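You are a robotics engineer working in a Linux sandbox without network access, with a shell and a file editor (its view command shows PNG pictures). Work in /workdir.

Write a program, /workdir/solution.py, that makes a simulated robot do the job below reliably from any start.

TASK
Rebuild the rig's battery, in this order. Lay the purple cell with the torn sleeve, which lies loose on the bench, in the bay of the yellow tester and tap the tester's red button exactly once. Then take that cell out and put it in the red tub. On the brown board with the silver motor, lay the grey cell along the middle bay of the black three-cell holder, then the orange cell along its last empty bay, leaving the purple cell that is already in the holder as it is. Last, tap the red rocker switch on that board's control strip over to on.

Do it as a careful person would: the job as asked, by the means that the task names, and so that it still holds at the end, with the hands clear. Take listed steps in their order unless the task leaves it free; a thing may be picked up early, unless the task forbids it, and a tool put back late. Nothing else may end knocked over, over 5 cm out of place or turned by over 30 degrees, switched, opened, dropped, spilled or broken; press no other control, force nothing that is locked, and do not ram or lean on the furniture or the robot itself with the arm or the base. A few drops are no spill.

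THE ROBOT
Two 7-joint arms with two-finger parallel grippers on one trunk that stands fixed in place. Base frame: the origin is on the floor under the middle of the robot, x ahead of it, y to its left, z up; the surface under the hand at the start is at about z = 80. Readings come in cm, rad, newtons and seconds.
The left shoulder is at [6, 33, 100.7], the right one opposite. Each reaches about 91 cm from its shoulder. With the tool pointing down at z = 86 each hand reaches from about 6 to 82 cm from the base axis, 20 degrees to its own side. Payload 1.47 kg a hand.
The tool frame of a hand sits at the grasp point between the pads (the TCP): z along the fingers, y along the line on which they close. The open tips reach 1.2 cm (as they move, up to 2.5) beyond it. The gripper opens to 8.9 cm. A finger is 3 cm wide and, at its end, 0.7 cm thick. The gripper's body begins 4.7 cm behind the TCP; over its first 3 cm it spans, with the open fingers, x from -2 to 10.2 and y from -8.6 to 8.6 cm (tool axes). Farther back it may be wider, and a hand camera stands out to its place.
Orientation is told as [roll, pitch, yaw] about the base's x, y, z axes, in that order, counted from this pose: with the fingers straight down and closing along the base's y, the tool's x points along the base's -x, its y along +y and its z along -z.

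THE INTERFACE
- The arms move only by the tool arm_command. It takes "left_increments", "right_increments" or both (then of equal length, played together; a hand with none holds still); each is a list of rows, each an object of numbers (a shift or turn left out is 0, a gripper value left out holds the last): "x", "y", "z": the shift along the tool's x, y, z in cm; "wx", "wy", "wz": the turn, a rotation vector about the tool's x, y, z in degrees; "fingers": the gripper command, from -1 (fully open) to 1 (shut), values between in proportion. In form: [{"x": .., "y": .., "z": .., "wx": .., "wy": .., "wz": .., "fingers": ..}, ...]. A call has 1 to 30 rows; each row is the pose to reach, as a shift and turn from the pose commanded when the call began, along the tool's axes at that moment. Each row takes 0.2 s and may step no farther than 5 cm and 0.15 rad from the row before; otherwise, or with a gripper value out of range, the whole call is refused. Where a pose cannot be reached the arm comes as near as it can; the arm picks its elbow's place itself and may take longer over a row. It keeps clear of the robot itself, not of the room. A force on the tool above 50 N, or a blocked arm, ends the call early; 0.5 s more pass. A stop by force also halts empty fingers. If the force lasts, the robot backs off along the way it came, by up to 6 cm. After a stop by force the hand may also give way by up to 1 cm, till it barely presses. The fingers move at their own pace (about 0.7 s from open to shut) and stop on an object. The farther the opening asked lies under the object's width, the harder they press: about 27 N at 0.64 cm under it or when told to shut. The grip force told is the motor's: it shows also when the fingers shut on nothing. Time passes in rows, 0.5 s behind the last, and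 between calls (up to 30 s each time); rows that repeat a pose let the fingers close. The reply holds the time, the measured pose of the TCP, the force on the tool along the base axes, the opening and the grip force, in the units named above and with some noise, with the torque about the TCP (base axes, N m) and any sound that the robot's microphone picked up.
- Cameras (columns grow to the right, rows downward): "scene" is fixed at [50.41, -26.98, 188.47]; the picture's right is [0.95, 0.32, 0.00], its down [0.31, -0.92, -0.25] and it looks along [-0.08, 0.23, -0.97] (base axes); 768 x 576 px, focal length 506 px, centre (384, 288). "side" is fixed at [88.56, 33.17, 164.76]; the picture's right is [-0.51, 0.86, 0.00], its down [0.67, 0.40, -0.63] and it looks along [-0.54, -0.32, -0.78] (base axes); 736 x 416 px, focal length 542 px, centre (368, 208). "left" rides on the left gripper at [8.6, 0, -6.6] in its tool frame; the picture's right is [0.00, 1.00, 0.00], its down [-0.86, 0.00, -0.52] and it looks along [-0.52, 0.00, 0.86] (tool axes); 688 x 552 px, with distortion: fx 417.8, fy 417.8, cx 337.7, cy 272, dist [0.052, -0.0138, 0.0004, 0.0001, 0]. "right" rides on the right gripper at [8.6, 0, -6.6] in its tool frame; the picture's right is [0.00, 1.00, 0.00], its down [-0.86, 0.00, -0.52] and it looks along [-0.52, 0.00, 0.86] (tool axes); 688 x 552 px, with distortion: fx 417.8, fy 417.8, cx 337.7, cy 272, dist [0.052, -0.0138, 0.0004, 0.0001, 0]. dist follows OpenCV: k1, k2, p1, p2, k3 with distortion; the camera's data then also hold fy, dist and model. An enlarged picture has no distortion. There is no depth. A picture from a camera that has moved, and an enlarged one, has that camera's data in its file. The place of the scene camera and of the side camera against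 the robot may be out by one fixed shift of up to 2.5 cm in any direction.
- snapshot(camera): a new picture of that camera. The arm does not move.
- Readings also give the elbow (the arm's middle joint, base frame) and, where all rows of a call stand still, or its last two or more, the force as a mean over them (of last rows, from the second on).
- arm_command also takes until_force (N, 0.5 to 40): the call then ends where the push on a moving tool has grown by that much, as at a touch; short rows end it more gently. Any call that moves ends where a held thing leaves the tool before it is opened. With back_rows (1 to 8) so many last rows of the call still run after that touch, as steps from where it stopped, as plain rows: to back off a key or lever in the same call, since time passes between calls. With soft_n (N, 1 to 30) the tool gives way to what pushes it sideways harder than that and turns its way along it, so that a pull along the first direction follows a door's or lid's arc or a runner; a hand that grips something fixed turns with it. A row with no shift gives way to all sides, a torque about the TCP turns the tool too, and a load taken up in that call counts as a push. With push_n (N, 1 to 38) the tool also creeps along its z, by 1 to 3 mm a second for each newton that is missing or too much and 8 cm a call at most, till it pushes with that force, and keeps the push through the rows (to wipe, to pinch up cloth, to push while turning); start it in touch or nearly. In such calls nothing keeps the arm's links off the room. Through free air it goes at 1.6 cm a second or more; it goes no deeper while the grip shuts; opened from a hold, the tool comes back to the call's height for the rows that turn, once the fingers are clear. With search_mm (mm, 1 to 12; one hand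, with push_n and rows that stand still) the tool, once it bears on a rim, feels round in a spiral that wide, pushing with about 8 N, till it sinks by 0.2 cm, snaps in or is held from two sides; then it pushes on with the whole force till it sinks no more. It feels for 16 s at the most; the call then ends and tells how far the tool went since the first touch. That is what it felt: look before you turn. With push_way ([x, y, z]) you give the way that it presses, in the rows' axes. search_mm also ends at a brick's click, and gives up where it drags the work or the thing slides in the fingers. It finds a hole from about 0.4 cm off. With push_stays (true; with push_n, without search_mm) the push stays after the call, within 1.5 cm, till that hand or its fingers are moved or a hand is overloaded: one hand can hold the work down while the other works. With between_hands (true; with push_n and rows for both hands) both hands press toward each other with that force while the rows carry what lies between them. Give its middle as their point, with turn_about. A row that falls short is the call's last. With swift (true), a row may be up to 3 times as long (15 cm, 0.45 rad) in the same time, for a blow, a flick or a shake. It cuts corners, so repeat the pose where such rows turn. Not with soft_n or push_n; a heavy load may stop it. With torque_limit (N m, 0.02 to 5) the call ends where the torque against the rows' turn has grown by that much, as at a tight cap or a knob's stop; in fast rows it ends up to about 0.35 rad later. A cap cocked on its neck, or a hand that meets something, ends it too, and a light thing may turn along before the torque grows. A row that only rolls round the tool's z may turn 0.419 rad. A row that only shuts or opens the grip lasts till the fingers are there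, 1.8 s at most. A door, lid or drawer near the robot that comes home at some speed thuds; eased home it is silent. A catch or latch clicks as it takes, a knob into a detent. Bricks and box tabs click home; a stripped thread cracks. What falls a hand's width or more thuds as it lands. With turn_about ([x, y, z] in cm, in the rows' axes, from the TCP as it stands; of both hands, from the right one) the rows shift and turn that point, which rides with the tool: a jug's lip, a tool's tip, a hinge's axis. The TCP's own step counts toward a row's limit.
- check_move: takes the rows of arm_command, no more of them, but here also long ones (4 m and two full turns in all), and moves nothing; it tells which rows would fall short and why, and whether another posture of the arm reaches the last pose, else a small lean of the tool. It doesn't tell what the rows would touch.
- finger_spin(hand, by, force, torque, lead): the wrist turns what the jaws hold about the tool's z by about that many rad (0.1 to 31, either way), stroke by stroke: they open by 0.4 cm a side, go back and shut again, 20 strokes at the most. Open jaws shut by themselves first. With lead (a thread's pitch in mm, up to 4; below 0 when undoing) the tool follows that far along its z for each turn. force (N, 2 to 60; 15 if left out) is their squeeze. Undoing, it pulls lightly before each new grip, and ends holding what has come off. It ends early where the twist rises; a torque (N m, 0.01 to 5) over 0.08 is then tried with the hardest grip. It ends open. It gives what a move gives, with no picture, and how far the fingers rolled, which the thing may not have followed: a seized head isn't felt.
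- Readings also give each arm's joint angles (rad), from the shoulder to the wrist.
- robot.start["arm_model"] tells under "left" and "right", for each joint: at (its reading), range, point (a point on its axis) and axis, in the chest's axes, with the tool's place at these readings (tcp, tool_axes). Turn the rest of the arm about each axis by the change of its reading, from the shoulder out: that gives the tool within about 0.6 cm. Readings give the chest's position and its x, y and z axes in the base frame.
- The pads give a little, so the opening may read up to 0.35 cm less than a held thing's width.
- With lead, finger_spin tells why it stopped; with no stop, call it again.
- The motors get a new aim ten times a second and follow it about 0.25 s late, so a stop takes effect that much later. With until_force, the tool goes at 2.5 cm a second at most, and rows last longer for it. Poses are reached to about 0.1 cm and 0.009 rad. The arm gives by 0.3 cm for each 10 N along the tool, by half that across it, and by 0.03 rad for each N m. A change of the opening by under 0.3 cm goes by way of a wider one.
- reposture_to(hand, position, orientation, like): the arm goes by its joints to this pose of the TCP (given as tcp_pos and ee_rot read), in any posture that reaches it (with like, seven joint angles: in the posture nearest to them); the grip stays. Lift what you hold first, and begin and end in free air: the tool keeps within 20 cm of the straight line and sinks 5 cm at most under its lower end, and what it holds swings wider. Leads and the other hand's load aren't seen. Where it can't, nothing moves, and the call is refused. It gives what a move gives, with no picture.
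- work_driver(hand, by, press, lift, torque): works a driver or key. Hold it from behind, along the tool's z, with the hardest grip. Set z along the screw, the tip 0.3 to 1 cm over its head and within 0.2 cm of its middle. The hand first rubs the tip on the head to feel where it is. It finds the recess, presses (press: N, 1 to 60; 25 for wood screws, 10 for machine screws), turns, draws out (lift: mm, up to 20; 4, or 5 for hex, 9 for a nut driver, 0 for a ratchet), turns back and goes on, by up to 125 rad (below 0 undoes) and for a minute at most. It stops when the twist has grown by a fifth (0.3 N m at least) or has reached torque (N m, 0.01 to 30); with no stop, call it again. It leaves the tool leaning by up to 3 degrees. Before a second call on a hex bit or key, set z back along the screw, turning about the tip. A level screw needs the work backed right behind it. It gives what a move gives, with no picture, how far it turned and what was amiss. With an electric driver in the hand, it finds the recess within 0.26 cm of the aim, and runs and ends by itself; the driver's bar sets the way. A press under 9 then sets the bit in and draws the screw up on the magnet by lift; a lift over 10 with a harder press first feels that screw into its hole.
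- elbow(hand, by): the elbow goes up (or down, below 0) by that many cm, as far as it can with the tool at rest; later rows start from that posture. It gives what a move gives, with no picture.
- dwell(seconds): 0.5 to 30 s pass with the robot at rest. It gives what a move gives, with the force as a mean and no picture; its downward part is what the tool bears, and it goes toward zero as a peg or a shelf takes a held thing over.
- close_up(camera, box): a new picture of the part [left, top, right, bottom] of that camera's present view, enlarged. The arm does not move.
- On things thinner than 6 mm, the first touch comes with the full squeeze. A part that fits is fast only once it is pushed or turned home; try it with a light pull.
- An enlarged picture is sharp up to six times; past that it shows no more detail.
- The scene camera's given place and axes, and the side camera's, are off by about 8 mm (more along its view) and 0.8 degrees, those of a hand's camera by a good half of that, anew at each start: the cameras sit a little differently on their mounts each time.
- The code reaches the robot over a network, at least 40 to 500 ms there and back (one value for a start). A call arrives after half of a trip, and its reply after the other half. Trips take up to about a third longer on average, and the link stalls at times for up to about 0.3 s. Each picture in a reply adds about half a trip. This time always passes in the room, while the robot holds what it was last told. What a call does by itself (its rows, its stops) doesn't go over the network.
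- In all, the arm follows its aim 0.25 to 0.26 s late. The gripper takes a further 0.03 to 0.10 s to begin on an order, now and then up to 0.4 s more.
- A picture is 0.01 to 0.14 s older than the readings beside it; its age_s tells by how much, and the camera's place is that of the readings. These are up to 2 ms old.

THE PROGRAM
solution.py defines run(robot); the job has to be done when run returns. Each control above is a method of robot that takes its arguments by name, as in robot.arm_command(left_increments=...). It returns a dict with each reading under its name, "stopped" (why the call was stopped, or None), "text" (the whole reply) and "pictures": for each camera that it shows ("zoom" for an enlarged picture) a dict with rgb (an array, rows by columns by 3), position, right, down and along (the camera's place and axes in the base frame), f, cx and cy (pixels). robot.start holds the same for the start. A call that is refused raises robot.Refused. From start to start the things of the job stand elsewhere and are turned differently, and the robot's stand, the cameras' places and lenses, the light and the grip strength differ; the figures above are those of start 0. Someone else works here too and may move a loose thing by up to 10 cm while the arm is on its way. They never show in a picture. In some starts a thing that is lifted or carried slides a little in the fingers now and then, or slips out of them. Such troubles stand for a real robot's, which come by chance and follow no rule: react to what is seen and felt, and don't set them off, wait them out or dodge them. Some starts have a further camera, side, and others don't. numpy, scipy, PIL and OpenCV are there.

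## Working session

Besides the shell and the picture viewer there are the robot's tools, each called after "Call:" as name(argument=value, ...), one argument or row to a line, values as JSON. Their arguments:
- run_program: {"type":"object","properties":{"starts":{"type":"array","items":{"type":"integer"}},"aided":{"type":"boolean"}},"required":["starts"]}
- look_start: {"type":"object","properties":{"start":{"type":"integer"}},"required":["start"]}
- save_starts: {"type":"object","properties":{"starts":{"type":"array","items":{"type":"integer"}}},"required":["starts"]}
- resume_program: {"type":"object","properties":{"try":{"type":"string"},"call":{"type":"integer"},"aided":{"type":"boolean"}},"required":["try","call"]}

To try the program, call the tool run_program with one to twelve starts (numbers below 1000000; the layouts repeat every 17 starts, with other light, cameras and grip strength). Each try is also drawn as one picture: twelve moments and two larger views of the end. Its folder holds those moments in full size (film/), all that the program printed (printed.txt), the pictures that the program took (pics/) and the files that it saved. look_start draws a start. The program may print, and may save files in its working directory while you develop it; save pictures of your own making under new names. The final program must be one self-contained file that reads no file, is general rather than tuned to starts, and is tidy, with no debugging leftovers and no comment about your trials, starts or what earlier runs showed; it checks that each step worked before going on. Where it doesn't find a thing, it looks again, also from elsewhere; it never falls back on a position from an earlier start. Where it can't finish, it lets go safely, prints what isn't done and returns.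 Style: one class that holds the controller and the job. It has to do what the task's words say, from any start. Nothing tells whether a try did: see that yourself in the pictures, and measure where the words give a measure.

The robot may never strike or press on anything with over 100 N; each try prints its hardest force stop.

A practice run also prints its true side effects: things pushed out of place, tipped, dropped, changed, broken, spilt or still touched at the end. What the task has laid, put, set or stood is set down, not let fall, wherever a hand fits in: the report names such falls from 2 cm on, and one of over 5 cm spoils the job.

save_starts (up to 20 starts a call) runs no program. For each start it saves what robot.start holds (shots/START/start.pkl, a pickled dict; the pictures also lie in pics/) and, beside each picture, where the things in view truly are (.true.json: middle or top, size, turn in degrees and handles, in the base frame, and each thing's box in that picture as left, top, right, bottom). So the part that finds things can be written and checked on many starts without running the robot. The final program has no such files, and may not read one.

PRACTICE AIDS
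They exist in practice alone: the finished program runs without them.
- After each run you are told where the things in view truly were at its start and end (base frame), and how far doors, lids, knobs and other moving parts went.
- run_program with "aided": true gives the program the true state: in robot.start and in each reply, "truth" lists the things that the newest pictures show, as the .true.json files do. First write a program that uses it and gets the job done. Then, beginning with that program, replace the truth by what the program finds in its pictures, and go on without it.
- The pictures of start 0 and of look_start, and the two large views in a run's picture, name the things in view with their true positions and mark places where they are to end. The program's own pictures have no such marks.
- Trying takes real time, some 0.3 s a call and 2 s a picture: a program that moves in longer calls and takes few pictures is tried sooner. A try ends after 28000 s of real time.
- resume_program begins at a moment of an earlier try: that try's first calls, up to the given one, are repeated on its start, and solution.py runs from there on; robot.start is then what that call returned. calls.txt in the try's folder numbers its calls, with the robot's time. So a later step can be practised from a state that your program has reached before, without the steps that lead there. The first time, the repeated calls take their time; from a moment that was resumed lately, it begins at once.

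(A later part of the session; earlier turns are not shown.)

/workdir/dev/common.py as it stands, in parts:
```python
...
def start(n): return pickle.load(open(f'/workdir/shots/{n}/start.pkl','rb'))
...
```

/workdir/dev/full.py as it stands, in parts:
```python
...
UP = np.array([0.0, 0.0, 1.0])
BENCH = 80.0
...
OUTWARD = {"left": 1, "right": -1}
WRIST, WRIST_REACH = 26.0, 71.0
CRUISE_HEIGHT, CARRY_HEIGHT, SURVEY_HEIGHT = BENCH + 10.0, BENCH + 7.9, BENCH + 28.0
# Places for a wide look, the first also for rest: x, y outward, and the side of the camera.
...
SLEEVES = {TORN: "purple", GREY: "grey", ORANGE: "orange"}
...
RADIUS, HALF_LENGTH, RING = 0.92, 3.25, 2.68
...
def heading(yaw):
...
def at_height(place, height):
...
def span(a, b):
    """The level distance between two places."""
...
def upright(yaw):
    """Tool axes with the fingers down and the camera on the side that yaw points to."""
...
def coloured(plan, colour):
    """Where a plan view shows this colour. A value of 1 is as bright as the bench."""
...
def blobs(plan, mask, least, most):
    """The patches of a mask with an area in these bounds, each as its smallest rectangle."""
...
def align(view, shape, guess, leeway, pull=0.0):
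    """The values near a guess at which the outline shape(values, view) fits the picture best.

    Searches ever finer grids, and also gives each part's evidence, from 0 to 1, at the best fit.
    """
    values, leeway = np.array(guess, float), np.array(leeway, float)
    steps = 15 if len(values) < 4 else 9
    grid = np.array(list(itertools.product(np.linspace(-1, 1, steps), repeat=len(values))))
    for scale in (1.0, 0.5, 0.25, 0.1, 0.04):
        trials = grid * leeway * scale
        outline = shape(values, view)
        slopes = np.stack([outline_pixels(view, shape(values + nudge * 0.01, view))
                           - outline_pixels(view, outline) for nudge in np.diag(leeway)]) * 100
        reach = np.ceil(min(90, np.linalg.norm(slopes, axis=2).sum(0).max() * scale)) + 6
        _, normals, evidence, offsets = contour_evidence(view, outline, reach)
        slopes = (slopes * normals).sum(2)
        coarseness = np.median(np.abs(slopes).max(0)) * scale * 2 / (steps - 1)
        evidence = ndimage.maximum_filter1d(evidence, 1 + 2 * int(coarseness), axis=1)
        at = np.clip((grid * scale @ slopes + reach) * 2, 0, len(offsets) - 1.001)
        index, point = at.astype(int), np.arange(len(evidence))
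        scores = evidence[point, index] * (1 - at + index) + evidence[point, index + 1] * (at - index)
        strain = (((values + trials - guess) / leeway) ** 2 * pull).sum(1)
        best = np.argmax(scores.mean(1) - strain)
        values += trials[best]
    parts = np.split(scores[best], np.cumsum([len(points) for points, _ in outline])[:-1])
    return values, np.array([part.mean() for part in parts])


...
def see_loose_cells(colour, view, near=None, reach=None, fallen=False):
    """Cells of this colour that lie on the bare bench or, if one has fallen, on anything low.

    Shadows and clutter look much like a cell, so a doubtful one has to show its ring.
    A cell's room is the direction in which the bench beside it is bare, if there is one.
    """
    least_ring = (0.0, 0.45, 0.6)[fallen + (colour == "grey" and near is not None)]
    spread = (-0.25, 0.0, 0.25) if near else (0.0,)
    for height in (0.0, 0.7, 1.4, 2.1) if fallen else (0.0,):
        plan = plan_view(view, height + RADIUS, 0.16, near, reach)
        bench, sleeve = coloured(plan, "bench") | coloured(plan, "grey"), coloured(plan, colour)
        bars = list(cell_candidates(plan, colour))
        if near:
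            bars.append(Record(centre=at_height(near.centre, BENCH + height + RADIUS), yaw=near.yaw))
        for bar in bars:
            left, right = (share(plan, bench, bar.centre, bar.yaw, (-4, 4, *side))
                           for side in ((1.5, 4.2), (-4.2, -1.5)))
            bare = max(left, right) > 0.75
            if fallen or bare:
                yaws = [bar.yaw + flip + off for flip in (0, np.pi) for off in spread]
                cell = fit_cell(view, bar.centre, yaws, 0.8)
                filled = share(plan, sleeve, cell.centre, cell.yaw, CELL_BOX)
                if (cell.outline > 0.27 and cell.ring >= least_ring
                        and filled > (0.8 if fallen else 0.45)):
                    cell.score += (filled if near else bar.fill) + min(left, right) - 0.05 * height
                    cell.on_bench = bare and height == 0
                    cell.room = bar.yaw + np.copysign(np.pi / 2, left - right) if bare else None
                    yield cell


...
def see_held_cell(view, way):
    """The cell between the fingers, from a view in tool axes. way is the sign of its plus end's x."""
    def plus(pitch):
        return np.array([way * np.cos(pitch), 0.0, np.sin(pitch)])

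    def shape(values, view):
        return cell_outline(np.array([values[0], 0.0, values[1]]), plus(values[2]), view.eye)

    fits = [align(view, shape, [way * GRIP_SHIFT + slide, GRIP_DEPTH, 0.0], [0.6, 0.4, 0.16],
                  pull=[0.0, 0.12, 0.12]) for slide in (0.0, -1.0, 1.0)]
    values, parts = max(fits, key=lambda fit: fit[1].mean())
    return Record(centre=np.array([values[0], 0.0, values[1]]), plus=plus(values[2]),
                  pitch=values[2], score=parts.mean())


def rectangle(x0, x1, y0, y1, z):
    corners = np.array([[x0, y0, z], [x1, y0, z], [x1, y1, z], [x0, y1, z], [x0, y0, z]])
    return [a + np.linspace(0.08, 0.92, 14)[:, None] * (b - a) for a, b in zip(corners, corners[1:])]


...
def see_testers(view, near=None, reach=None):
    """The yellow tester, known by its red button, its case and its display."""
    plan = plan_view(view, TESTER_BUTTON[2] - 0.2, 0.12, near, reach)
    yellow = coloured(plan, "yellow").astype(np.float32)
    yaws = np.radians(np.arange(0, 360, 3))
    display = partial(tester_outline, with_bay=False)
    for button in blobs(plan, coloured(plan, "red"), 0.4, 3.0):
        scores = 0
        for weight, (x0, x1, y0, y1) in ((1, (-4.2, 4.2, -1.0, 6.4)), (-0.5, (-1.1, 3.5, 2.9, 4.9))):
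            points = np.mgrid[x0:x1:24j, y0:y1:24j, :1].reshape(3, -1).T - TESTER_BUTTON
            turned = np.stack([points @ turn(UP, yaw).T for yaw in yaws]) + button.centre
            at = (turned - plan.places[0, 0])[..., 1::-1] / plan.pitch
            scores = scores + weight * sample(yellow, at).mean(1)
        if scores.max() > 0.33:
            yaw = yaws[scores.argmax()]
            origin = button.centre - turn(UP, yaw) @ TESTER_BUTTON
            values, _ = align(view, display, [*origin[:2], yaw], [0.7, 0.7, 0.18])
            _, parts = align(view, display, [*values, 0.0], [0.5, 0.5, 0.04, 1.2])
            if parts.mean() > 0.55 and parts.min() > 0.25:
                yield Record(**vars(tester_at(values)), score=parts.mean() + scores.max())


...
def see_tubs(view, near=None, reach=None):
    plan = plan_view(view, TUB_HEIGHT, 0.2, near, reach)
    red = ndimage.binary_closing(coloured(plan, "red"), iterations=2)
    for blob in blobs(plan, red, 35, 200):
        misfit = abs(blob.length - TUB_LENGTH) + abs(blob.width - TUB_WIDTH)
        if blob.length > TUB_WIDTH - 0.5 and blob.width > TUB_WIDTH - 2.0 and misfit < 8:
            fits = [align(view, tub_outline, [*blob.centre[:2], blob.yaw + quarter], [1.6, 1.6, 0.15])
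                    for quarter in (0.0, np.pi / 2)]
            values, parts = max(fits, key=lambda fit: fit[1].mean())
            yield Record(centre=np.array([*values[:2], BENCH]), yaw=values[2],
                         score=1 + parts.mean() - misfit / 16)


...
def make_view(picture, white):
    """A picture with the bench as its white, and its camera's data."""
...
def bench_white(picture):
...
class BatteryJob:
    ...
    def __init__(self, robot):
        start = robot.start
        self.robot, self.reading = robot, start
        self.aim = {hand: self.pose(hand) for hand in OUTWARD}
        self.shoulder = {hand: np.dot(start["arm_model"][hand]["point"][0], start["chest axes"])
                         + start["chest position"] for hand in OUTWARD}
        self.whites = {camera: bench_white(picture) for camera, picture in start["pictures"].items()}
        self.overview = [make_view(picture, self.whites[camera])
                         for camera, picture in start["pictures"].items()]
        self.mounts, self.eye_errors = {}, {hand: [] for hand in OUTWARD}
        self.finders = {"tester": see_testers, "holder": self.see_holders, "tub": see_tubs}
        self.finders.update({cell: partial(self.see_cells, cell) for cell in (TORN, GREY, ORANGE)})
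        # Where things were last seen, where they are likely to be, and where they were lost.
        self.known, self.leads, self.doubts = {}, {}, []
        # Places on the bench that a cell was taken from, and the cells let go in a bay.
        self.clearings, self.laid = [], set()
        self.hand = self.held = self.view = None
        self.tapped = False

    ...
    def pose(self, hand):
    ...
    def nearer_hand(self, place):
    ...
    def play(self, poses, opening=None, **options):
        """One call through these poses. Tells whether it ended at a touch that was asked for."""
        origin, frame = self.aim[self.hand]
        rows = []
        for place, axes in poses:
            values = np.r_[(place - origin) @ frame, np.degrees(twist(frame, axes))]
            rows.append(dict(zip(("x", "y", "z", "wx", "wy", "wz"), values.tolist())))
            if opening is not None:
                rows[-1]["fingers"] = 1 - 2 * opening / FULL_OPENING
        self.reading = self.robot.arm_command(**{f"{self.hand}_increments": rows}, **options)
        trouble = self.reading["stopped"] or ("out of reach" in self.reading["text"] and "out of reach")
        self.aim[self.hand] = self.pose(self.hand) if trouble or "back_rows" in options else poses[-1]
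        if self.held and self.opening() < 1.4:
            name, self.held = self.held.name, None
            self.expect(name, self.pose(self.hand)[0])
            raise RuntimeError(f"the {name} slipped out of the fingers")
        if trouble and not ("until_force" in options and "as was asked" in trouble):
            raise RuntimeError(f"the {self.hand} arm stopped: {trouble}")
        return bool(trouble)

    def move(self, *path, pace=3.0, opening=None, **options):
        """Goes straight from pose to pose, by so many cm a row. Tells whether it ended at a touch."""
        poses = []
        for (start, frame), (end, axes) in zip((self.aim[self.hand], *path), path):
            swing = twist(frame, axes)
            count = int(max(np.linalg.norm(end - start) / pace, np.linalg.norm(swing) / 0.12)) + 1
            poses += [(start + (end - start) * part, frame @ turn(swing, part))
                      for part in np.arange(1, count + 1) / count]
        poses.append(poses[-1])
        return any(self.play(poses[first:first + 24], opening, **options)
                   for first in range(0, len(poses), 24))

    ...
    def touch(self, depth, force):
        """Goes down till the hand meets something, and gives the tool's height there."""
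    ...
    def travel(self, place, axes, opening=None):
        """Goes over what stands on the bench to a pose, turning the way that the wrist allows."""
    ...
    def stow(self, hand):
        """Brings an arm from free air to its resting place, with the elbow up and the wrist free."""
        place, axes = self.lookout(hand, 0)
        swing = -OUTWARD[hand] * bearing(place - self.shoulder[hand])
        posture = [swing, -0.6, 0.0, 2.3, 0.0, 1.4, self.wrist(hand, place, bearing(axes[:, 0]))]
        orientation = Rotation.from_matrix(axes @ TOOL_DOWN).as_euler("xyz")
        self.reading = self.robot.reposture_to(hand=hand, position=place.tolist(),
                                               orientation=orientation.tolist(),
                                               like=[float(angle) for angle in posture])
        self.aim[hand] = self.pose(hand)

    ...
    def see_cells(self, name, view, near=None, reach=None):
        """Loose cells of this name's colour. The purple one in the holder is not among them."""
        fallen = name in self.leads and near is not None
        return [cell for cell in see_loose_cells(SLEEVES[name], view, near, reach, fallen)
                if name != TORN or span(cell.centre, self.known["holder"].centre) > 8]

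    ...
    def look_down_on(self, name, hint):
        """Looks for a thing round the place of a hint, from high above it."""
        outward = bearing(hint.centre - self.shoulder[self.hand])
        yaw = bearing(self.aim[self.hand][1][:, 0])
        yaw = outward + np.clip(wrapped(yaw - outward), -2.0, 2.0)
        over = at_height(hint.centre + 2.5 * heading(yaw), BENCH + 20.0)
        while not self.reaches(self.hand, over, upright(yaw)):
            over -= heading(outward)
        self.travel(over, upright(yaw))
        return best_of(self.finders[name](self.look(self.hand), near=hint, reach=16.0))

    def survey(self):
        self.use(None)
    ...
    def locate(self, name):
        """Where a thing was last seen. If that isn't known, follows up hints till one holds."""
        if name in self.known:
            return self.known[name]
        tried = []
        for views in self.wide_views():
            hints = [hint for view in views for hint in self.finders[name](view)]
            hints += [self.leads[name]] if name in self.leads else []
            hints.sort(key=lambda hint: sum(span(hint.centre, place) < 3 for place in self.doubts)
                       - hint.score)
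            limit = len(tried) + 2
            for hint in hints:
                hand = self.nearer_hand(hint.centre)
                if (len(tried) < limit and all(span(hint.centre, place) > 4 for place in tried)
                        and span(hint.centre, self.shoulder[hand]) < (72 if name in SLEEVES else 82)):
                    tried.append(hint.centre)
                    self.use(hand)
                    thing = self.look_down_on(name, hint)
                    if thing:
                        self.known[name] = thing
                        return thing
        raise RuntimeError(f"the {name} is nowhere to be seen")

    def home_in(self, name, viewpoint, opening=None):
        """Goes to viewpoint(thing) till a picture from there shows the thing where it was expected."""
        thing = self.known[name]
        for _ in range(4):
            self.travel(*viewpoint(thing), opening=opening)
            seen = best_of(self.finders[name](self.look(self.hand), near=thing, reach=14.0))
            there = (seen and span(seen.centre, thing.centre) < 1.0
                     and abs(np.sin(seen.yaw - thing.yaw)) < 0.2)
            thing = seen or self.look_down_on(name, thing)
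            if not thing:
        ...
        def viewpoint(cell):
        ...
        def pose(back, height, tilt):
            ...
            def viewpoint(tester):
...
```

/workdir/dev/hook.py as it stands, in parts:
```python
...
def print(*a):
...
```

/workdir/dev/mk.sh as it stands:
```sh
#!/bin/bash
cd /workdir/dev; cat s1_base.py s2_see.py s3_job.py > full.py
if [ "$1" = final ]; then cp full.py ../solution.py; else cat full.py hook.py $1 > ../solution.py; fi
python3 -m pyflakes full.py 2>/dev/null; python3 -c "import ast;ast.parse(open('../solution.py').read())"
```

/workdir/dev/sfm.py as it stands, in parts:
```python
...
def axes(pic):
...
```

```bash
cd /workdir/dev; sed -n 331,640p s3_job.py; cat hook.py inj2.py inj3.py
```

```text
        """Sets the held cell down where a cell has lain before."""
        name = self.held.name
        spot = min(self.clearings, key=lambda spot: span(spot.centre, self.shoulder[self.hand]))
        self.travel(at_height(spot.centre, CARRY_HEIGHT),
                    upright(facing(spot, self.easier_way(spot))))
        self.set_down()
        self.known[name] = spot

    def work_axes(self, thing, way, least_lean):
        """Tool axes for work at a bay or a cell, leant about its length as the reach asks for."""
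        away = heading(thing.yaw + np.pi / 2)
        away *= np.sign(away @ (thing.centre - self.shoulder[self.hand]))
        pitch = turn(np.cross(UP, heading(thing.yaw)), LAY_TILT)
        for lean in np.arange(least_lean, 0.45, 0.02):
            axes = leaning(upright(facing(thing, way)), away, lean)
            if (self.reaches(self.hand, thing.centre + 4 * UP - 2 * axes[:, 2], pitch @ axes)
                    and self.reaches(self.hand, at_height(thing.centre, CRUISE_HEIGHT), axes)):
                break
        return axes

    def over_bay(self, bay):
        """A pose from which the camera sees the tester's display or the cell in the holder."""
        axes = self.work_axes(bay, self.held.way if self.held else self.easier_way(bay), bay.lean)
        place = at_height(bay.stand, CARRY_HEIGHT if self.held else CRUISE_HEIGHT)
        aside = 6 * axes[:, 2] * [1, 1, 0] + axes[:, 0] * [1, 1, 0]
        return place - aside, axes

    def lay_in(self, bay):
        """Sets the plus end against its stud, then lowers the minus end past the spring."""
        grip, plus = self.measure_grip(), heading(bay.yaw)
        level = self.work_axes(bay, self.held.way, bay.lean)

        def pose(back, height, tilt):
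            axes = turn(np.cross(UP, plus), tilt - grip.pitch) @ level
            end = bay.centre + (HALF_LENGTH - back) * plus + height * UP
            return end - axes @ (grip.centre + HALF_LENGTH * grip.plus), axes

        self.settle(*pose(0.42, 2.4, LAY_TILT))
        if self.move(pose(0.42, 0.7, LAY_TILT), pace=0.3, until_force=7.0):
            raise RuntimeError(f"the {self.held.name} met something over its bay")
        self.move(pose(-0.08, 0.7, LAY_TILT), pose(-0.03, bay.rest - 0.7, 0.0), pace=0.2)
        self.laid.add(self.held.name)
        self.held = None
        place, axes = self.pose(self.hand)
        self.move((place + 0.08 * UP, axes), pace=0.4)
        self.set_fingers(2.5)
        self.shift(2.6 * UP, pace=1.0)

    def press(self, bay, axes, along, drag=None):
        """Presses on the cell in a bay with the fingertips astride it, and gives its height there.

        With drag, a cell that stays high is pressed harder and drawn that far toward the spring.
        """
        seated = on(bay, [along, 0, 0]) - PRESS_DEPTH * axes[:, 2]
        self.move((seated + 2.4 * UP, axes), opening=PRESS_OPENING)
        height = self.touch(3.4, 9.0) - seated[2]
        if drag is not None and height > 0.25:
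            self.shift(-0.9 * UP, pace=0.3)
            self.shift(-0.5 * UP - drag * heading(bay.yaw), pace=0.12)
        self.move((seated + 2.4 * UP, axes))
        return height

    def straighten(self, bay, axes):
        """Draws a minus end that has strayed onto its neighbour back over the spring."""
        astride = on(bay, [-1.9, 0, bay.rest + 0.3]) - TIP * axes[:, 2]
        self.move((astride + 2.4 * UP, axes), opening=3.6)
        self.set_fingers(3.6)
        self.move((astride, axes), pace=0.3, until_force=4.0)
        self.set_fingers(1.6)
        self.shift(-0.9 * UP, pace=0.2)
        self.move(self.pose(self.hand), pace=0.4)
        self.set_fingers(2.5)
        self.shift(2.6 * UP, pace=1.0)
        self.set_fingers(PRESS_OPENING)

    def seat(self, name, bay):
        """Presses the cell in a bay home."""
        axes = self.work_axes(bay, self.easier_way(bay), bay.lean)
        for _ in range(3):
            if self.press(bay, axes, 0.0) < 0.25:
                return
            if self.press(bay, axes, -1.5) > self.press(bay, axes, 1.5, drag=0.5) + 0.15:
                self.straighten(bay, axes)
                self.press(bay, axes, -1.5, drag=0.0)
        self.laid.remove(name)
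        self.expect(name, bay.centre)
        raise RuntimeError(f"the {name} does not go home in its bay")

    def view_bay(self, station, bay_of):
        self.locate(station)
        return bay_of(self.home_in(station, lambda thing: self.over_bay(bay_of(thing)),
                                   None if self.held else PRESS_OPENING))

    def view_laid(self, name, station, bay_of):
        """Finds a bay anew, and makes sure that the cell let go in it lies there."""
        bay = self.view_bay(station, bay_of)
        if not lies_in(SLEEVES[name], self.view, bay):
            self.laid.remove(name)
            self.expect(name, bay.centre)
            raise RuntimeError(f"the {name} is not in its bay")
        return bay

    def fill(self, name, station, bay_of, lane=None):
        """Brings a loose cell to its seat in a bay of the tester or the holder."""
        bay = bay_of(self.locate(station))
        if name in self.laid:
            self.use(self.nearer_hand(bay.centre))
        else:
            if not self.pick_up(name, bay):
                self.put_aside()
                self.pick_up(name, bay)
            for place in lane(self.aim[self.hand][0]) if lane else ():
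                self.travel(at_height(place, CARRY_HEIGHT), self.aim[self.hand][1])
            self.lay_in(self.view_bay(station, bay_of))
        self.seat(name, self.view_laid(name, station, bay_of))
        self.view_laid(name, station, bay_of)

    def lever_out(self, bay):
        """Takes the cell out of the tester, which would come along if it were simply lifted.

        The fingertips hold the tester down by its walls and rock back, raising the plus end.
        """
        way, plus = self.easier_way(bay), heading(bay.yaw)
        axes = upright(facing(bay, way))
        grasp = at_height(on(bay, [-LEVER_SHIFT, 0, 0]), BENCH + TESTER_WALL + TIP)
        self.travel(grasp + 1.6 * UP, axes, opening=2.4)
        self.settle(grasp + 1.6 * UP, axes)
        if abs(self.touch(2.2, 3.0) - grasp[2]) > 0.3:
            self.shift(2.6 * UP)
            self.seat(TORN, self.view_laid(TORN, "tester", tester_bay))
            raise RuntimeError("the fingers did not come down beside the cell")
        if not self.grip():
            raise RuntimeError(f"the fingers did not get round the {TORN}")
        place, axes = self.pose(self.hand)
        pivot = place + TIP * axes[:, 2] - FINGER_HALF_WIDTH * plus
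        rocks = [turn(np.cross(plus, UP), angle) for angle in np.linspace(0, 0.32, 9)]
        self.move(*[(pivot + rock @ (place - pivot) - 1.1 * UP, rock @ axes) for rock in rocks], pace=0.3)
        self.shift(3.0 * UP, pace=0.5)
        if self.opening() < 1.4:
            raise RuntimeError(f"the {TORN} did not come out of the tester")
        self.laid.remove(TORN)
        self.held = Record(name=TORN, way=way)
        self.move((at_height(place, CARRY_HEIGHT), axes))

    def tap(self, top, axes):
        """Presses once with shut fingers and comes straight back. Tells how far down it stopped."""
        start = top + (TIP + 0.9) * UP
        self.travel(start + 2.0 * UP, axes, opening=0.0)
        self.settle(start, axes)
        poses = [(start - depth * UP, axes) for depth in np.r_[np.arange(0.2, 1.9, 0.2), 0.6, -0.6]]
        self.play(poses, until_force=6.0, back_rows=2)
        return start[2] + 1.5 - self.pose(self.hand)[0][2]

    # The steps

    def prepare(self):
        for hand in OUTWARD:
            self.stow(hand)
        self.overview += self.survey()

    def calibrate(self, hand):
        """Learns how a hand's camera sits on its mount by viewing the tester from several sides."""
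        tester = self.locate("tester")
        self.use(hand)
        views, testers = [], []
        for side, pitch in ((1.4, 0.0), (0.0, 0.45), (0.0, -0.1), (-1.4, 0.0)):
            def viewpoint(tester):
                middle = on(tester, [0, 2, 2])
                yaw = bearing(middle - self.shoulder[hand]) + OUTWARD[hand] * side
                axes = leaning(upright(yaw), heading(yaw), pitch)
                place = middle - axes @ (CAMERA_IN_TOOL + 20 * CAMERA_AXES[:, 2])
                while not self.reaches(hand, place, axes):
                    place -= heading(bearing(middle - self.shoulder[hand]))
                return place, axes

            testers.append(self.home_in("tester", viewpoint, FULL_OPENING))
            views.append(self.view)
        mount, tester, agreement = camera_mount(views, testers)
        if agreement < 0.7:
            raise RuntimeError("the views of the tester disagree")
        self.mounts[hand], self.known["tester"] = mount, tester

    def test_cell(self):
        """Taps the button, and never again once a tap has been heard or felt, or shows."""
        if self.hand is None:
            self.use(self.nearer_hand(self.locate("tester").centre))
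        self.view_bay("tester", tester_bay)
        tester = self.known["tester"]
        if self.tapped or shows_result(self.view, tester):
            return
        axes = upright(facing(tester, self.easier_way(tester)))
        depth = self.tap(on(tester, TESTER_BUTTON), axes)
        self.tapped = "click" in self.reading["text"] or -0.1 < depth < 0.3
        self.view_bay("tester", tester_bay)
        if not (shows_result(self.view, self.known["tester"]) or self.tapped):
            raise RuntimeError("the tap missed the button")

    def over_tub(self, tub):
        yaw = facing(tub, self.easier_way(tub))
        if self.held:
            place = at_height(tub.centre - self.held.way * 1.4 * heading(yaw), CARRY_HEIGHT)
        else:
            place = at_height(tub.centre, CRUISE_HEIGHT + 3)
        outward = heading(bearing(place - self.shoulder[self.hand]))
        for lean in np.arange(0, 0.4, 0.02):
            axes = leaning(upright(yaw), outward, lean)
            if self.reaches(self.hand, place, axes):
                break
        return place, axes

    def tub_has_cell(self):
        self.use(self.nearer_hand(self.locate("tub").centre))
        tub = self.home_in("tub", self.over_tub)
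        plan = plan_view(self.view, 1.5, 0.1, tub, 8.0)
        purple = coloured(plan, "purple")
        return share(plan, purple, tub.centre, tub.yaw, (-5.5, 5.5, -4.5, 4.5)) > 0.03

    def bin_cell(self):
        tub = self.locate("tub")
        if TORN in self.laid:
            self.locate("tester")
            self.use(self.nearer_hand(tub.centre))
            self.lever_out(self.view_laid(TORN, "tester", tester_bay))
        elif self.tub_has_cell():
            return
        else:
            self.pick_up(TORN, tub)
        self.move(self.over_tub(self.home_in("tub", self.over_tub)))
        self.set_down()
        if not self.tub_has_cell():
            self.expect(TORN, tub.centre)
            raise RuntimeError(f"the {TORN} is not in the tub")

    def fill_holder(self, name, index):
        holder = self.locate("holder")

        def lane(start):
            """Places that lead round the control strip, over the bare bench in front of the board."""
            along, across, _ = (start - holder.centre) @ turn(UP, holder.yaw)
            front = BOARD_FRONT + 4.0
            return on(holder, [[along, front, 0], [0, front, 0]][int(across > front):])

        self.fill(name, "holder", partial(holder_bay, index), lane)

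    def switch_on(self):
        """The rocker's side for on is the one toward the back of the board."""
        holder = self.locate("holder")
        self.expect("rocker", on(holder, ROCKER_HINT))
        self.finders["rocker"] = partial(see_rockers, near=self.leads["rocker"], reach=12.0)
        self.use(self.nearer_hand(self.locate("rocker").centre))
        axes = upright(holder.yaw)

        def viewpoint(rocker):
            return at_height(rocker.centre - 2.5 * heading(holder.yaw), CRUISE_HEIGHT), axes

        rocker = self.home_in("rocker", viewpoint, 0.0)
        if not lamp_is_lit(self.view, rocker):
            self.tap(rocker.centre + 0.9 * heading(holder.yaw - np.pi / 2), axes)
            rocker = self.home_in("rocker", viewpoint)
        if not lamp_is_lit(self.view, rocker):
            raise RuntimeError("the lamp beside the rocker stays dark")

    def recover(self):
        """Puts a held cell down on the bench, lets go and draws the arm back."""
        if self.hand is None:
            return
        if self.held:
            self.put_aside()
        elif 1.4 < self.opening() < 2.3:
            self.set_fingers(2.6)
        place, axes = self.pose(self.hand)
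        self.move((at_height(place, max(place[2], CRUISE_HEIGHT)), axes))
        place, axes = self.aim[self.hand]
        self.move((place + (self.lookout(self.hand, 0)[0] - place) * 0.5, axes))
        self.stow(self.hand)
        self.hand = None

    def attempt(self, step, tries):
        for _ in range(tries):
            try:
                step()
                return True
            except (RuntimeError, self.robot.Refused) as trouble:
                print(f"Setback: {trouble}")
                if step != self.recover:
                    self.attempt(self.recover, 3)
        return False

    def run(self):
        steps = [
            ("look over the bench", self.prepare),
            *((f"gauge the {hand} camera", partial(self.calibrate, hand)) for hand in OUTWARD),
            ("lay the torn cell in the tester", partial(self.fill, TORN, "tester", tester_bay)),
            ("tap the tester's button", self.test_cell),
            ("put the torn cell in the tub", self.bin_cell),
            ("lay the grey cell in the middle bay", partial(self.fill_holder, GREY, 1)),
            ("lay the orange cell in the last bay", partial(self.fill_holder, ORANGE, 2)),
            ("switch the rocker on", self.switch_on),
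        ]
        for index, (_, step) in enumerate(steps):
            if not self.attempt(step, 7):
                print("Not done: " + "; ".join(name for name, _ in steps[index:]))
                return
        self.attempt(partial(self.use, None), 2)
        print("Done.")


def run(robot):
    BatteryJob(robot).run()


# ---- development logging ----
import pickle as _pk, time as _tm
np.set_printoptions(suppress=True, precision=2, linewidth=200)
_LOG = []
import builtins as _b
_T = open('trace.txt', 'w')
def print(*a):
    _b.print(*a, file=_T, flush=True)
    if str(a[0]).startswith(('Setback', 'Not done', 'Done')): _b.print(*a)
def _fmt(v):
    if isinstance(v, Record):
        return '{' + ' '.join(f'{k}={_fmt(np.degrees(x) if k in ("yaw","pitch") else x)}' for k, x in vars(v).items() if k in ('centre', 'yaw', 'pitch', 'score', 'parts', 'ring', 'outline')) + '}'
    if isinstance(v, (float, np.floating)): return f'{v:.2f}'
    if isinstance(v, tuple): return '(' + ', '.join(_fmt(x) for x in v) + ')'
    if isinstance(v, np.ndarray) and v.ndim == 2: return 'R'
    if callable(v): return ''
    return str(v)
_Q = []
def _wrap(name):
    f = getattr(BatteryJob, name)
    def g(self, *a, **k):
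        r = f(self, *a, **k)
        print(f"[{self.reading['time_s']:.0f}s #{len(_LOG)} {(self.hand or '-')[0]}] {name}", ' '.join(_fmt(x) for x in a if isinstance(x, (str, float))), '->', _fmt(r))
        return r
    setattr(BatteryJob, name, g)
for _n in ('look_down_on', 'home_in', 'measure_grip', 'touch', 'press', 'tap', 'put_aside', 'straighten', 'draw_clear', 'pick_up'): _wrap(_n)
def _wrapf(name):
    f = globals()[name]
    def g(*a, **k):
        r = f(*a, **k); print('     ', name, _fmt(r) if name != 'camera_mount' else (r[0][:3], np.degrees(r[0][3:]), _fmt(r[1]), round(r[2], 2))); return r
    globals()[name] = g
for _n in ('camera_mount', 'shows_result', 'lamp_is_lit', 'lies_in', 'see_held_cell'): _wrapf(_n)
_SNAP = [None]
_T2 = open('cells.txt', 'w')
_N = [0]; _REPLIES = []; REPLAY = None
class _Proxy:
    def __init__(self, r):
        self._r = r; self._old = []; self.start = r.start; self.Refused = r.Refused
        if REPLAY:
            old = _pk.load(open(f'/workdir/runs/{REPLAY[0]}/replies.pkl', 'rb'))
            self.start = old[0]; self._old = old[1:REPLAY[1] + 1]
        _REPLIES.append(self.start)
    def __getattr__(self, n):
        def call(**k):
            _N[0] += 1
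            r = self._old.pop(0) if self._old else getattr(self._r, n)(**k)
            _REPLIES.append(r)
            if n == 'snapshot': _SNAP[0] = r
            return r
        return call
_look = BatteryJob.look
def _look2(self, camera):
    v = _look(self, camera)
    snap = _SNAP[0]
    T = snap.get('truth') or []
    T = T['things'] if isinstance(T, dict) else T
    _LOG.append(dict(camera=camera, pic=snap['pictures'][camera], white=self.whites[camera], eye=v.given_eye, mount=self.mounts.get(camera), pose=self.pose(camera) if camera in OUTWARD else None, held=self.held and (self.held.name, self.held.way), truth={t['name']: t for t in T}, known={k: (t.centre, t.yaw) for k, t in self.known.items()}))
    return v
BatteryJob.look = _look2
_play = BatteryJob.play
def _play2(self, poses, opening=None, **o):
    try:
        return _play(self, poses, opening, **o)
    finally:
        r = self.reading; h = self.hand; F = np.array(r[h + '_ft_force'])
        ex = [l for l in r['text'].split('\n') if l.startswith('heard')]
        q = np.array(r[h + '_joint angles']); _Q.append((r['time_s'], h, q, np.array(r[h + '_tcp_pos']), np.array(r[h + '_elbow']), F, r['text'] if r['stopped'] or 'back_rows' in o else ''))
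        if np.linalg.norm(F) > 4 or ex: print('        F', F, r[h + '_tcp_pos'], ex or '')
        T = r.get('truth') or []
        T = T['things'] if isinstance(T, dict) else T
        p, ax = self.pose(h)
        near = [t for t in T if 'lithium' in t['name'] and 'centre' in t and np.linalg.norm(np.array(t['centre']) - p) < 9]
        _b.print(f"c{_N[0]} {r['time_s']:.1f}s {h[0]} tcp {p} gap {r[h + '_finger_gap']:.2f} F {F}", *[f"| {t['name'][:6]} {t['centre']} yaw {t['yaw']} z {t['foot_top_z']} tool {(np.array(t['centre']) - p) @ ax}" for t in near if t['name'][:6] != 'purple'], file=_T2, flush=True)
BatteryJob.play = _play2
def run(robot):
    t = _tm.process_time()
    try: BatteryJob(_Proxy(robot)).run()
    finally:
        _pk.dump(_LOG, open('log.pkl', 'wb')); _pk.dump(_Q, open('q.pkl', 'wb')); _pk.dump(_REPLIES, open('replies.pkl', 'wb')); print('cpu', round(_tm.process_time() - t))

# ---- development: things not where they were last seen ----
_moved = {}
_home = BatteryJob.home_in
def _home2(self, name, viewpoint, opening=None):
    key = (name, bool(self.held), self.tapped)
    if len(self.mounts) == 2 and key not in _moved and name != 'holder' and name != 'rocker':
        _moved[key] = 1
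        rng = np.random.default_rng(len(_moved) + int(self.robot.start['pictures']['scene']['rgb'].sum()))
        t = self.known[name]
        self.known[name] = Record(centre=t.centre + rng.uniform(6, 10) * heading(rng.uniform(0, 6.3)), yaw=t.yaw + rng.uniform(-0.5, 0.5), score=1)
        print('shifted', name, t.centre, self.known[name].centre)
    return _home(self, name, viewpoint, opening)
BatteryJob.home_in = _home2

# ---- development: injected slips ----
SEED = 0
_rng = [None]; _left = [None]; _cur = [None]; _count = {}
_play3 = BatteryJob.play
def _play4(self, poses, opening=None, **o):
    if _rng[0] is None:
        _rng[0] = np.random.default_rng(SEED + int(self.robot.start['pictures']['scene']['rgb'].sum()))
    if self.held is not _cur[0]:
        _cur[0] = self.held; _left[0] = None
        if self.held:
            key = (self.held.name, self.tapped)
            _count[key] = _count.get(key, 0) + 1
            if _count[key] == 1: _left[0] = int(_rng[0].integers(*SLIP_ROWS.get(key, (3, 24))))
    if _left[0] is not None and self.held and 'until_force' not in o:
        if _left[0] < len(poses):
            k = _left[0]; _left[0] = None
            origin, frame = self.aim[self.hand]; rows = []
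            for j, (place, axes) in enumerate((poses + poses[-1:] * 2)[:k + 2]):
                values = np.r_[(place - origin) @ frame, np.degrees(twist(frame, axes))]
                rows.append(dict(zip(("x", "y", "z", "wx", "wy", "wz"), values.tolist())))
                if j >= k: rows[-1]['fingers'] = 1 - 2 * 2.6 / FULL_OPENING
            r = self.robot.arm_command(**{f"{self.hand}_increments": rows})
            self.reading = r; self.aim[self.hand] = self.pose(self.hand)
            print('Setback (injected) slip of', self.held.name, 'at', self.pose(self.hand)[0])
            return _play3(self, [self.aim[self.hand]] * 4, 0.0)
        _left[0] -= len(poses)
    return _play3(self, poses, opening, **o)
BatteryJob.play = _play4
SLIP_ROWS = {}
SEED = 1
SLIP_ROWS = {(GREY, True): (14, 34), (ORANGE, True): (14, 34), (TORN, False): (10, 30)}
```

```bash
cd /workdir/dev; cp s1_base.py s1_base_v2.py; cp s2_see.py s2_see_v2.py; cp s3_job.py s3_job_v2.py
python3 - <<'EOF'
import re
def sub(path, old, new):
    s = open(path).read()
    assert s.count(old) == 1, (path, old, s.count(old))
    open(path, 'w').write(s.replace(old, new))

sub('s1_base.py', '''        scores = evidence[point, index] * (1 - at + index) + evidence[point, index + 1] * (at - index)
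''', '''        below, above = evidence[point, index], evidence[point, index + 1]
        scores = below + (above - below) * (at - index)
''')
sub('s2_see.py', '''        if near:
            bars.append(Record(centre=at_height(near.centre, BENCH + height + RADIUS), yaw=near.yaw))
''', '''        if near:
            expected = at_height(near.centre, BENCH + height + RADIUS)
            bars.append(Record(centre=expected, yaw=near.yaw))
''')
sub('s2_see.py', '''    """The cell between the fingers, from a view in tool axes. way is the sign of its plus end's x."""
''', '''    """The held cell, from a view in tool axes. way is the sign of its plus end's x."""
''')
sub('s2_see.py', '''    return [a + np.linspace(0.08, 0.92, 14)[:, None] * (b - a) for a, b in zip(corners, corners[1:])]
''', '''    parts = np.linspace(0.08, 0.92, 14)[:, None]
    return [a + parts * (b - a) for a, b in zip(corners, corners[1:])]
''')
sub('s2_see.py', '''    for button in blobs(plan, coloured(plan, "red"), 0.4, 3.0):
        scores = 0
        for weight, (x0, x1, y0, y1) in ((1, (-4.2, 4.2, -1.0, 6.4)), (-0.5, (-1.1, 3.5, 2.9, 4.9))):
''', '''    case, window = (-4.2, 4.2, -1.0, 6.4), (-1.1, 3.5, 2.9, 4.9)
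    for button in blobs(plan, coloured(plan, "red"), 0.4, 3.0):
        scores = 0
        for weight, (x0, x1, y0, y1) in ((1, case), (-0.5, window)):
''')
sub('s2_see.py', '''            fits = [align(view, tub_outline, [*blob.centre[:2], blob.yaw + quarter], [1.6, 1.6, 0.15])
                    for quarter in (0.0, np.pi / 2)]
''', '''            fits = [align(view, tub_outline, [*blob.centre[:2], yaw], [1.6, 1.6, 0.15])
                    for yaw in (blob.yaw, blob.yaw + np.pi / 2)]
''')
sub('s3_job.py', '''        self.whites = {camera: bench_white(picture) for camera, picture in start["pictures"].items()}
        self.overview = [make_view(picture, self.whites[camera])
                         for camera, picture in start["pictures"].items()]
''', '''        pictures = start["pictures"]
        self.whites = {camera: bench_white(pictures[camera]) for camera in pictures}
        self.overview = [make_view(pictures[camera], self.whites[camera]) for camera in pictures]
''')
sub('s3_job.py', '''        trouble = self.reading["stopped"] or ("out of reach" in self.reading["text"] and "out of reach")
        self.aim[self.hand] = self.pose(self.hand) if trouble or "back_rows" in options else poses[-1]
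''', '''        trouble = self.reading["stopped"]
        if not trouble and "out of reach" in self.reading["text"]:
            trouble = "out of reach"
        cut_short = trouble or "back_rows" in options
        self.aim[self.hand] = self.pose(self.hand) if cut_short else poses[-1]
''')
sub('s3_job.py', '''        """Goes straight from pose to pose, by so many cm a row. Tells whether it ended at a touch."""
''', '''        """Goes straight from pose to pose, so many cm a row. Tells whether a touch ended it."""
''')
sub('s3_job.py', '''        """Brings an arm from free air to its resting place, with the elbow up and the wrist free."""
''', '''        """Brings an arm from free air to its resting place, elbow up and with the wrist free."""
''')
sub('s3_job.py', '''        fallen = name in self.leads and near is not None
''', '''        lead = self.leads.get(name)
        fallen = bool(lead and near and span(lead.centre, near.centre) < 24)
''')
sub('s3_job.py', '''            over -= heading(outward)
        self.travel(over, upright(yaw))
''', '''            over -= heading(outward)
        while span(over, self.shoulder[self.hand]) < LEAST_REACH:
            over += heading(outward)
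        self.travel(over, upright(yaw))
''')
sub('s1_base.py', '''WRIST, WRIST_REACH = 26.0, 71.0
''', '''WRIST, WRIST_REACH, LEAST_REACH = 26.0, 71.0, 22.0
''')
sub('s3_job.py', '''            limit = len(tried) + 2
            for hint in hints:
                hand = self.nearer_hand(hint.centre)
                if (len(tried) < limit and all(span(hint.centre, place) > 4 for place in tried)
                        and span(hint.centre, self.shoulder[hand]) < (72 if name in SLEEVES else 82)):
''', '''            limit = len(tried) + 2
            for hint in hints:
                hand = self.nearer_hand(hint.centre)
                if (len(tried) < limit and all(span(hint.centre, place) > 4 for place in tried)
                        and span(hint.centre, self.shoulder[hand]) < farthest):
''')
sub('s3_job.py', '''        tried = []
        for views''', '''        tried, farthest = [], 72 if name in SLEEVES else 82
        for views''')
sub('s3_job.py', '''        """Goes to viewpoint(thing) till a picture from there shows the thing where it was expected."""
''', '''        """Goes to viewpoint(thing) till a picture from there shows the thing where expected."""
''')
sub('s3_job.py', '''        self.move(*[(pivot + rock @ (place - pivot) - 1.1 * UP, rock @ axes) for rock in rocks], pace=0.3)
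''', '''        path = [(pivot + rock @ (place - pivot) - 1.1 * UP, rock @ axes) for rock in rocks]
        self.move(*path, pace=0.3)
''')
sub('s3_job.py', '''        poses = [(start - depth * UP, axes) for depth in np.r_[np.arange(0.2, 1.9, 0.2), 0.6, -0.6]]
        self.play(poses, until_force=6.0, back_rows=2)
''', '''        depths = [*np.arange(0.2, 1.9, 0.2), 0.6, -0.6]
        self.play([(start - depth * UP, axes) for depth in depths], until_force=6.0, back_rows=2)
''')
sub('s3_job.py', '''            """Places that lead round the control strip, over the bare bench in front of the board."""
''', '''            """Places that lead round the control strip, over the bench in front of the board."""
''')
EOF
./mk.sh final; awk 'length>100{print FILENAME": "FNR": "length}' full.py; python3 -m pyflakes full.py; python3 -m pycodestyle --max-line-length=100 full.py 2>&1 | head; python3 - <<'EOF'
import re,ast
s=open('/workdir/dev/full.py').read()
t=ast.parse(s)
names=[]
for n in ast.walk(t):
    if isinstance(n,(ast.FunctionDef,)): names.append(n.name)
for n in t.body:
    if isinstance(n,ast.Assign):
        for x in ast.walk(n.targets[0]):
            if isinstance(x,ast.Name): names.append(x.id)
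for n in set(names):
    if len(re.findall(r'\b'+n+r'\b',s))<2: print('unused',n)
EOF
./mk.sh inj2.py
```

```text
python3.13: No module named pycodestyle
unused __init__
python3.13: No module named pyflakes
```

Call:
run_program(
  starts=[3,10,12],
)

```text
start 3: the program ran to its end; ended at 604 s after 250 calls; force stops 0; side effects: none; picture: runs/029_start3/film.png
truly, at the start (base frame, cm): lithium cell with the torn sleeve middle [54.3, -8.9, 80.9], turned 138.0 degrees; tester bay top [43.0, -11.8, 81.3], turned -90.0 degrees; test button middle [39.1, -14.9, 82.3], slid to -0.0 (shut 0.0, open 0.2); spent cell tub middle [31.2, -29.6, 82.0], turned 19.0 degrees; grey lithium cell middle [33.4, -6.6, 80.9], turned 86.0 degrees; centre holder bay top [64.6, 2.2, 80.4], turned -88.0 degrees; orange lithium cell middle [34.9, 36.1, 80.9], turned -153.0 degrees; front holder bay top [62.6, 2.6, 80.4], turned -88.0 degrees; load switch middle [53.8, 25.0, 82.4], turned to -12.0 degrees (shut -12.0, open 12.0); tester bay spring middle [43.0, -15.2, 82.2], slid to -0.16 (shut -0.2, open 0.1); cell tester middle [40.4, -12.0, 81.5], turned -90.0 degrees; speed dial middle [53.8, 15.5, 82.9], turned to 0.0 degrees (shut 0.0, open 240.0); charge switch middle [53.8, 20.5, 82.4], turned to -12.0 degrees (shut -12.0, open 12.0); fibreboard mounting pad middle [54.0, -21.5, 80.3], turned -98.0 degrees; fan test button middle [53.8, 9.8, 82.5], slid to -0.0 (shut 0.0, open 0.2); battery board middle [59.0, 13.5, 82.2], turned -90.0 degrees
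truly, at the end (base frame, cm): lithium cell with the torn sleeve middle [30.4, -29.5, 81.1], turned 19.0 degrees; tester bay top [42.9, -12.0, 81.3], turned -91.0 degrees; test button middle [39.0, -15.0, 82.3], slid to -0.0 (shut 0.0, open 0.2); spent cell tub middle [31.2, -29.6, 82.0], turned 19.0 degrees; grey lithium cell middle [64.5, 2.2, 81.4], turned -88.0 degrees; centre holder bay top [64.5, 2.2, 80.4], turned -88.0 degrees; orange lithium cell middle [62.5, 2.6, 81.4], turned 92.0 degrees; front holder bay top [62.5, 2.6, 80.4], turned -88.0 degrees; load switch middle [53.8, 25.0, 82.4], turned to 12.0 degrees (shut -12.0, open 12.0); bottle of rinse water middle [36.5, -65.0, 86.8], turned -90.0 degrees; fibreboard offcut middle [53.0, 40.0, 80.1], turned -20.0 degrees; flux cleaning toothbrush middle [27.5, -70.0, 80.8], turned -82.0 degrees; fibreboard offcut middle [60.0, 38.8, 80.1], turned 20.0 degrees; lab beaker middle [38.0, -75.5, 84.7], turned -90.0 degrees; heatproof board middle [61.0, 54.0, 80.2], turned -90.0 degrees; wired circuit board middle [61.0, 55.0, 81.0], turned -84.0 degrees
truly, parts that move: test button slides from 0 (shut) to 2 (open) mm: -0 at the start, -0 to -0 on the way, -0 at the end; load switch turns from -12 (shut) to 12 (open) degrees: -12 at the start, -12 to 12 on the way, 12 at the end; tester bay spring slides from -2 (shut) to 1 (open) mm: -1.6 at the start, -1.6 to 0.6 on the way, -1.6 at the end; speed dial turns from 0 (shut) to 240 (open) degrees: 0 at the start, 0 to 0 on the way, 0 at the end; charge switch turns from -12 (shut) to 12 (open) degrees: -12 at the start, -12 to -12 on the way, -12 at the end; fan test button slides from 0 (shut) to 2 (open) mm: -0 at the start, -0 to -0 on the way, -0 at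 the end; front holder bay spring slides from -2 (shut) to 1 (open) mm: -1.6 at the start, -1.6 to 0.3 on the way, -0.1 at the end; centre holder bay spring slides from -2 (shut) to 1 (open) mm: -1.6 at the start, -1.6 to -0.1 on the way, -0.1 at the end
Setback: lost sight of the tester
Setback: lost sight of the tub
Setback: lost sight of the grey cell
Done.

start 10: the program ran to its end; ended at 360 s after 190 calls; force stops 0; side effects: none; picture: runs/029_start10/film.png
truly, at the start (base frame, cm): lithium cell with the torn sleeve middle [35.8, 7.3, 80.9], turned 97.0 degrees; tester bay top [43.0, -11.8, 81.3], turned -90.0 degrees; test button middle [39.1, -14.9, 82.3], slid to -0.0 (shut 0.0, open 0.2); spent cell tub middle [56.1, -38.5, 82.0], turned 95.0 degrees; grey lithium cell middle [28.5, -4.5, 80.9], turned 58.0 degrees; centre holder bay top [64.6, 2.2, 80.4], turned -88.0 degrees; orange lithium cell middle [26.4, 30.8, 80.9], turned -155.0 degrees; front holder bay top [62.6, 2.6, 80.4], turned -88.0 degrees; load switch middle [53.8, 25.0, 82.4], turned to -12.0 degrees (shut -12.0, open 12.0); tester bay spring middle [43.0, -15.2, 82.2], slid to -0.16 (shut -0.2, open 0.1); cell tester middle [40.4, -12.0, 81.5], turned -90.0 degrees; fibreboard mounting pad middle [54.0, -21.5, 80.3], turned -98.0 degrees; speed dial middle [53.8, 15.5, 82.9], turned to 0.0 degrees (shut 0.0, open 240.0); charge switch middle [53.8, 20.5, 82.4], turned to -12.0 degrees (shut -12.0, open 12.0); fan test button middle [53.8, 9.8, 82.5], slid to -0.0 (shut 0.0, open 0.2); front holder bay spring middle [62.7, -0.8, 81.4], slid to -0.16 (shut -0.2, open 0.1)
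truly, at the end (base frame, cm): lithium cell with the torn sleeve middle [56.2, -38.8, 81.1], turned -84.0 degrees; tester bay top [42.8, -12.1, 81.3], turned -90.0 degrees; test button middle [38.9, -15.2, 82.3], slid to -0.0 (shut 0.0, open 0.2); spent cell tub middle [56.1, -38.5, 82.0], turned 95.0 degrees; grey lithium cell middle [64.6, 2.2, 81.4], turned -88.0 degrees; centre holder bay top [64.6, 2.2, 80.4], turned -88.0 degrees; orange lithium cell middle [62.6, 2.6, 81.4], turned 92.0 degrees; front holder bay top [62.6, 2.6, 80.4], turned -88.0 degrees; load switch middle [53.8, 25.0, 82.4], turned to 12.0 degrees (shut -12.0, open 12.0); cap middle [36.5, -65.0, 92.9], turned -90.0 degrees; bottle of rinse water middle [36.5, -65.0, 86.8], turned -90.0 degrees; fibreboard offcut middle [53.0, 40.0, 80.1], turned -20.0 degrees; flux cleaning toothbrush middle [27.5, -70.0, 80.8], turned -82.0 degrees; fibreboard offcut middle [60.0, 38.8, 80.1], turned 20.0 degrees; lab beaker middle [38.0, -75.5, 84.7], turned -90.0 degrees; charge switch middle [53.8, 20.5, 82.4], turned to -12.0 degrees (shut -12.0, open 12.0)
truly, parts that move: test button slides from 0 (shut) to 2 (open) mm: -0 at the start, -0 to -0 on the way, -0 at the end; load switch turns from -12 (shut) to 12 (open) degrees: -12 at the start, -12 to 12 on the way, 12 at the end; tester bay spring slides from -2 (shut) to 1 (open) mm: -1.6 at the start, -1.6 to 0.7 on the way, -1.6 at the end; speed dial turns from 0 (shut) to 240 (open) degrees: 0 at the start, 0 to 0 on the way, 0 at the end; charge switch turns from -12 (shut) to 12 (open) degrees: -12 at the start, -12 to -12 on the way, -12 at the end; fan test button slides from 0 (shut) to 2 (open) mm: -0 at the start, -0 to -0 on the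 way, -0 at the end; front holder bay spring slides from -2 (shut) to 1 (open) mm: -1.6 at the start, -1.6 to -0.1 on the way, -0.1 at the end; glue gun trigger turns from 0 (shut) to 16 (open) degrees: -0 at the start, -0 to -0 on the way, -0 at the end
Done.

start 12: the program ran to its end; ended at 415 s after 194 calls; force stops 0; side effects: none; picture: runs/029_start12/film.png
truly, at the start (base frame, cm): lithium cell with the torn sleeve middle [40.3, 2.7, 80.9], turned 65.0 degrees; tester bay top [48.0, -6.8, 81.3], turned -90.0 degrees; test button middle [44.1, -9.9, 82.3], slid to -0.0 (shut 0.0, open 0.2); spent cell tub middle [52.6, -31.4, 82.0], turned -122.0 degrees; grey lithium cell middle [40.2, 25.4, 80.9], turned -106.0 degrees; centre holder bay top [69.6, 7.2, 80.4], turned -88.0 degrees; orange lithium cell middle [49.8, 16.6, 80.9], turned 135.0 degrees; front holder bay top [67.6, 7.6, 80.4], turned -88.0 degrees; load switch middle [58.8, 30.0, 82.4], turned to -12.0 degrees (shut -12.0, open 12.0); tester bay spring middle [48.0, -10.2, 82.2], slid to -0.16 (shut -0.2, open 0.1); cell tester middle [45.4, -7.0, 81.5], turned -90.0 degrees; charge switch middle [58.8, 25.5, 82.4], turned to -12.0 degrees (shut -12.0, open 12.0); speed dial middle [58.8, 20.5, 82.9], turned to 0.0 degrees (shut 0.0, open 240.0); fibreboard mounting pad middle [59.0, -16.5, 80.3], turned -98.0 degrees; fan test button middle [58.8, 14.8, 82.5], slid to -0.0 (shut 0.0, open 0.2); battery board middle [64.0, 18.5, 82.2], turned -90.0 degrees
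truly, at the end (base frame, cm): lithium cell with the torn sleeve middle [52.6, -30.8, 81.1], turned 58.0 degrees; tester bay top [48.1, -7.0, 81.3], turned -92.0 degrees; test button middle [44.1, -10.0, 82.3], slid to -0.0 (shut 0.0, open 0.2); spent cell tub middle [52.6, -31.4, 82.0], turned -122.0 degrees; grey lithium cell middle [69.6, 7.2, 81.4], turned -88.0 degrees; centre holder bay top [69.6, 7.2, 80.4], turned -88.0 degrees; orange lithium cell middle [67.6, 7.6, 81.4], turned 92.0 degrees; front holder bay top [67.6, 7.6, 80.4], turned -88.0 degrees; load switch middle [58.8, 30.0, 82.4], turned to 12.0 degrees (shut -12.0, open 12.0); cap middle [41.5, -60.0, 92.9], turned -90.0 degrees; bottle of rinse water middle [41.5, -60.0, 86.8], turned -90.0 degrees; flux cleaning toothbrush middle [32.5, -65.0, 80.8], turned -82.0 degrees; lab beaker middle [43.0, -70.5, 84.7], turned -90.0 degrees; fibreboard offcut middle [58.0, 45.0, 80.1], turned -20.0 degrees; charge switch middle [58.8, 25.5, 82.4], turned to -12.0 degrees (shut -12.0, open 12.0); fibreboard offcut middle [65.0, 43.8, 80.1], turned 20.0 degrees
truly, parts that move: test button slides from 0 (shut) to 2 (open) mm: -0 at the start, -0 to -0 on the way, -0 at the end; load switch turns from -12 (shut) to 12 (open) degrees: -12 at the start, -12 to 12 on the way, 12 at the end; tester bay spring slides from -2 (shut) to 1 (open) mm: -1.6 at the start, -1.6 to 0.5 on the way, -1.6 at the end; charge switch turns from -12 (shut) to 12 (open) degrees: -12 at the start, -12 to -12 on the way, -12 at the end; speed dial turns from 0 (shut) to 240 (open) degrees: 0 at the start, 0 to 0 on the way, 0 at the end; fan test button slides from 0 (shut) to 2 (open) mm: -0 at the start, -0 to -0 on the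 way, -0 at the end; front holder bay spring slides from -2 (shut) to 1 (open) mm: -1.6 at the start, -1.6 to -0.1 on the way, -0.1 at the end; back holder bay spring slides from -2 (shut) to 1 (open) mm: -0.1 at the start, -0.2 to -0.1 on the way, -0.1 at the end
Done.
```

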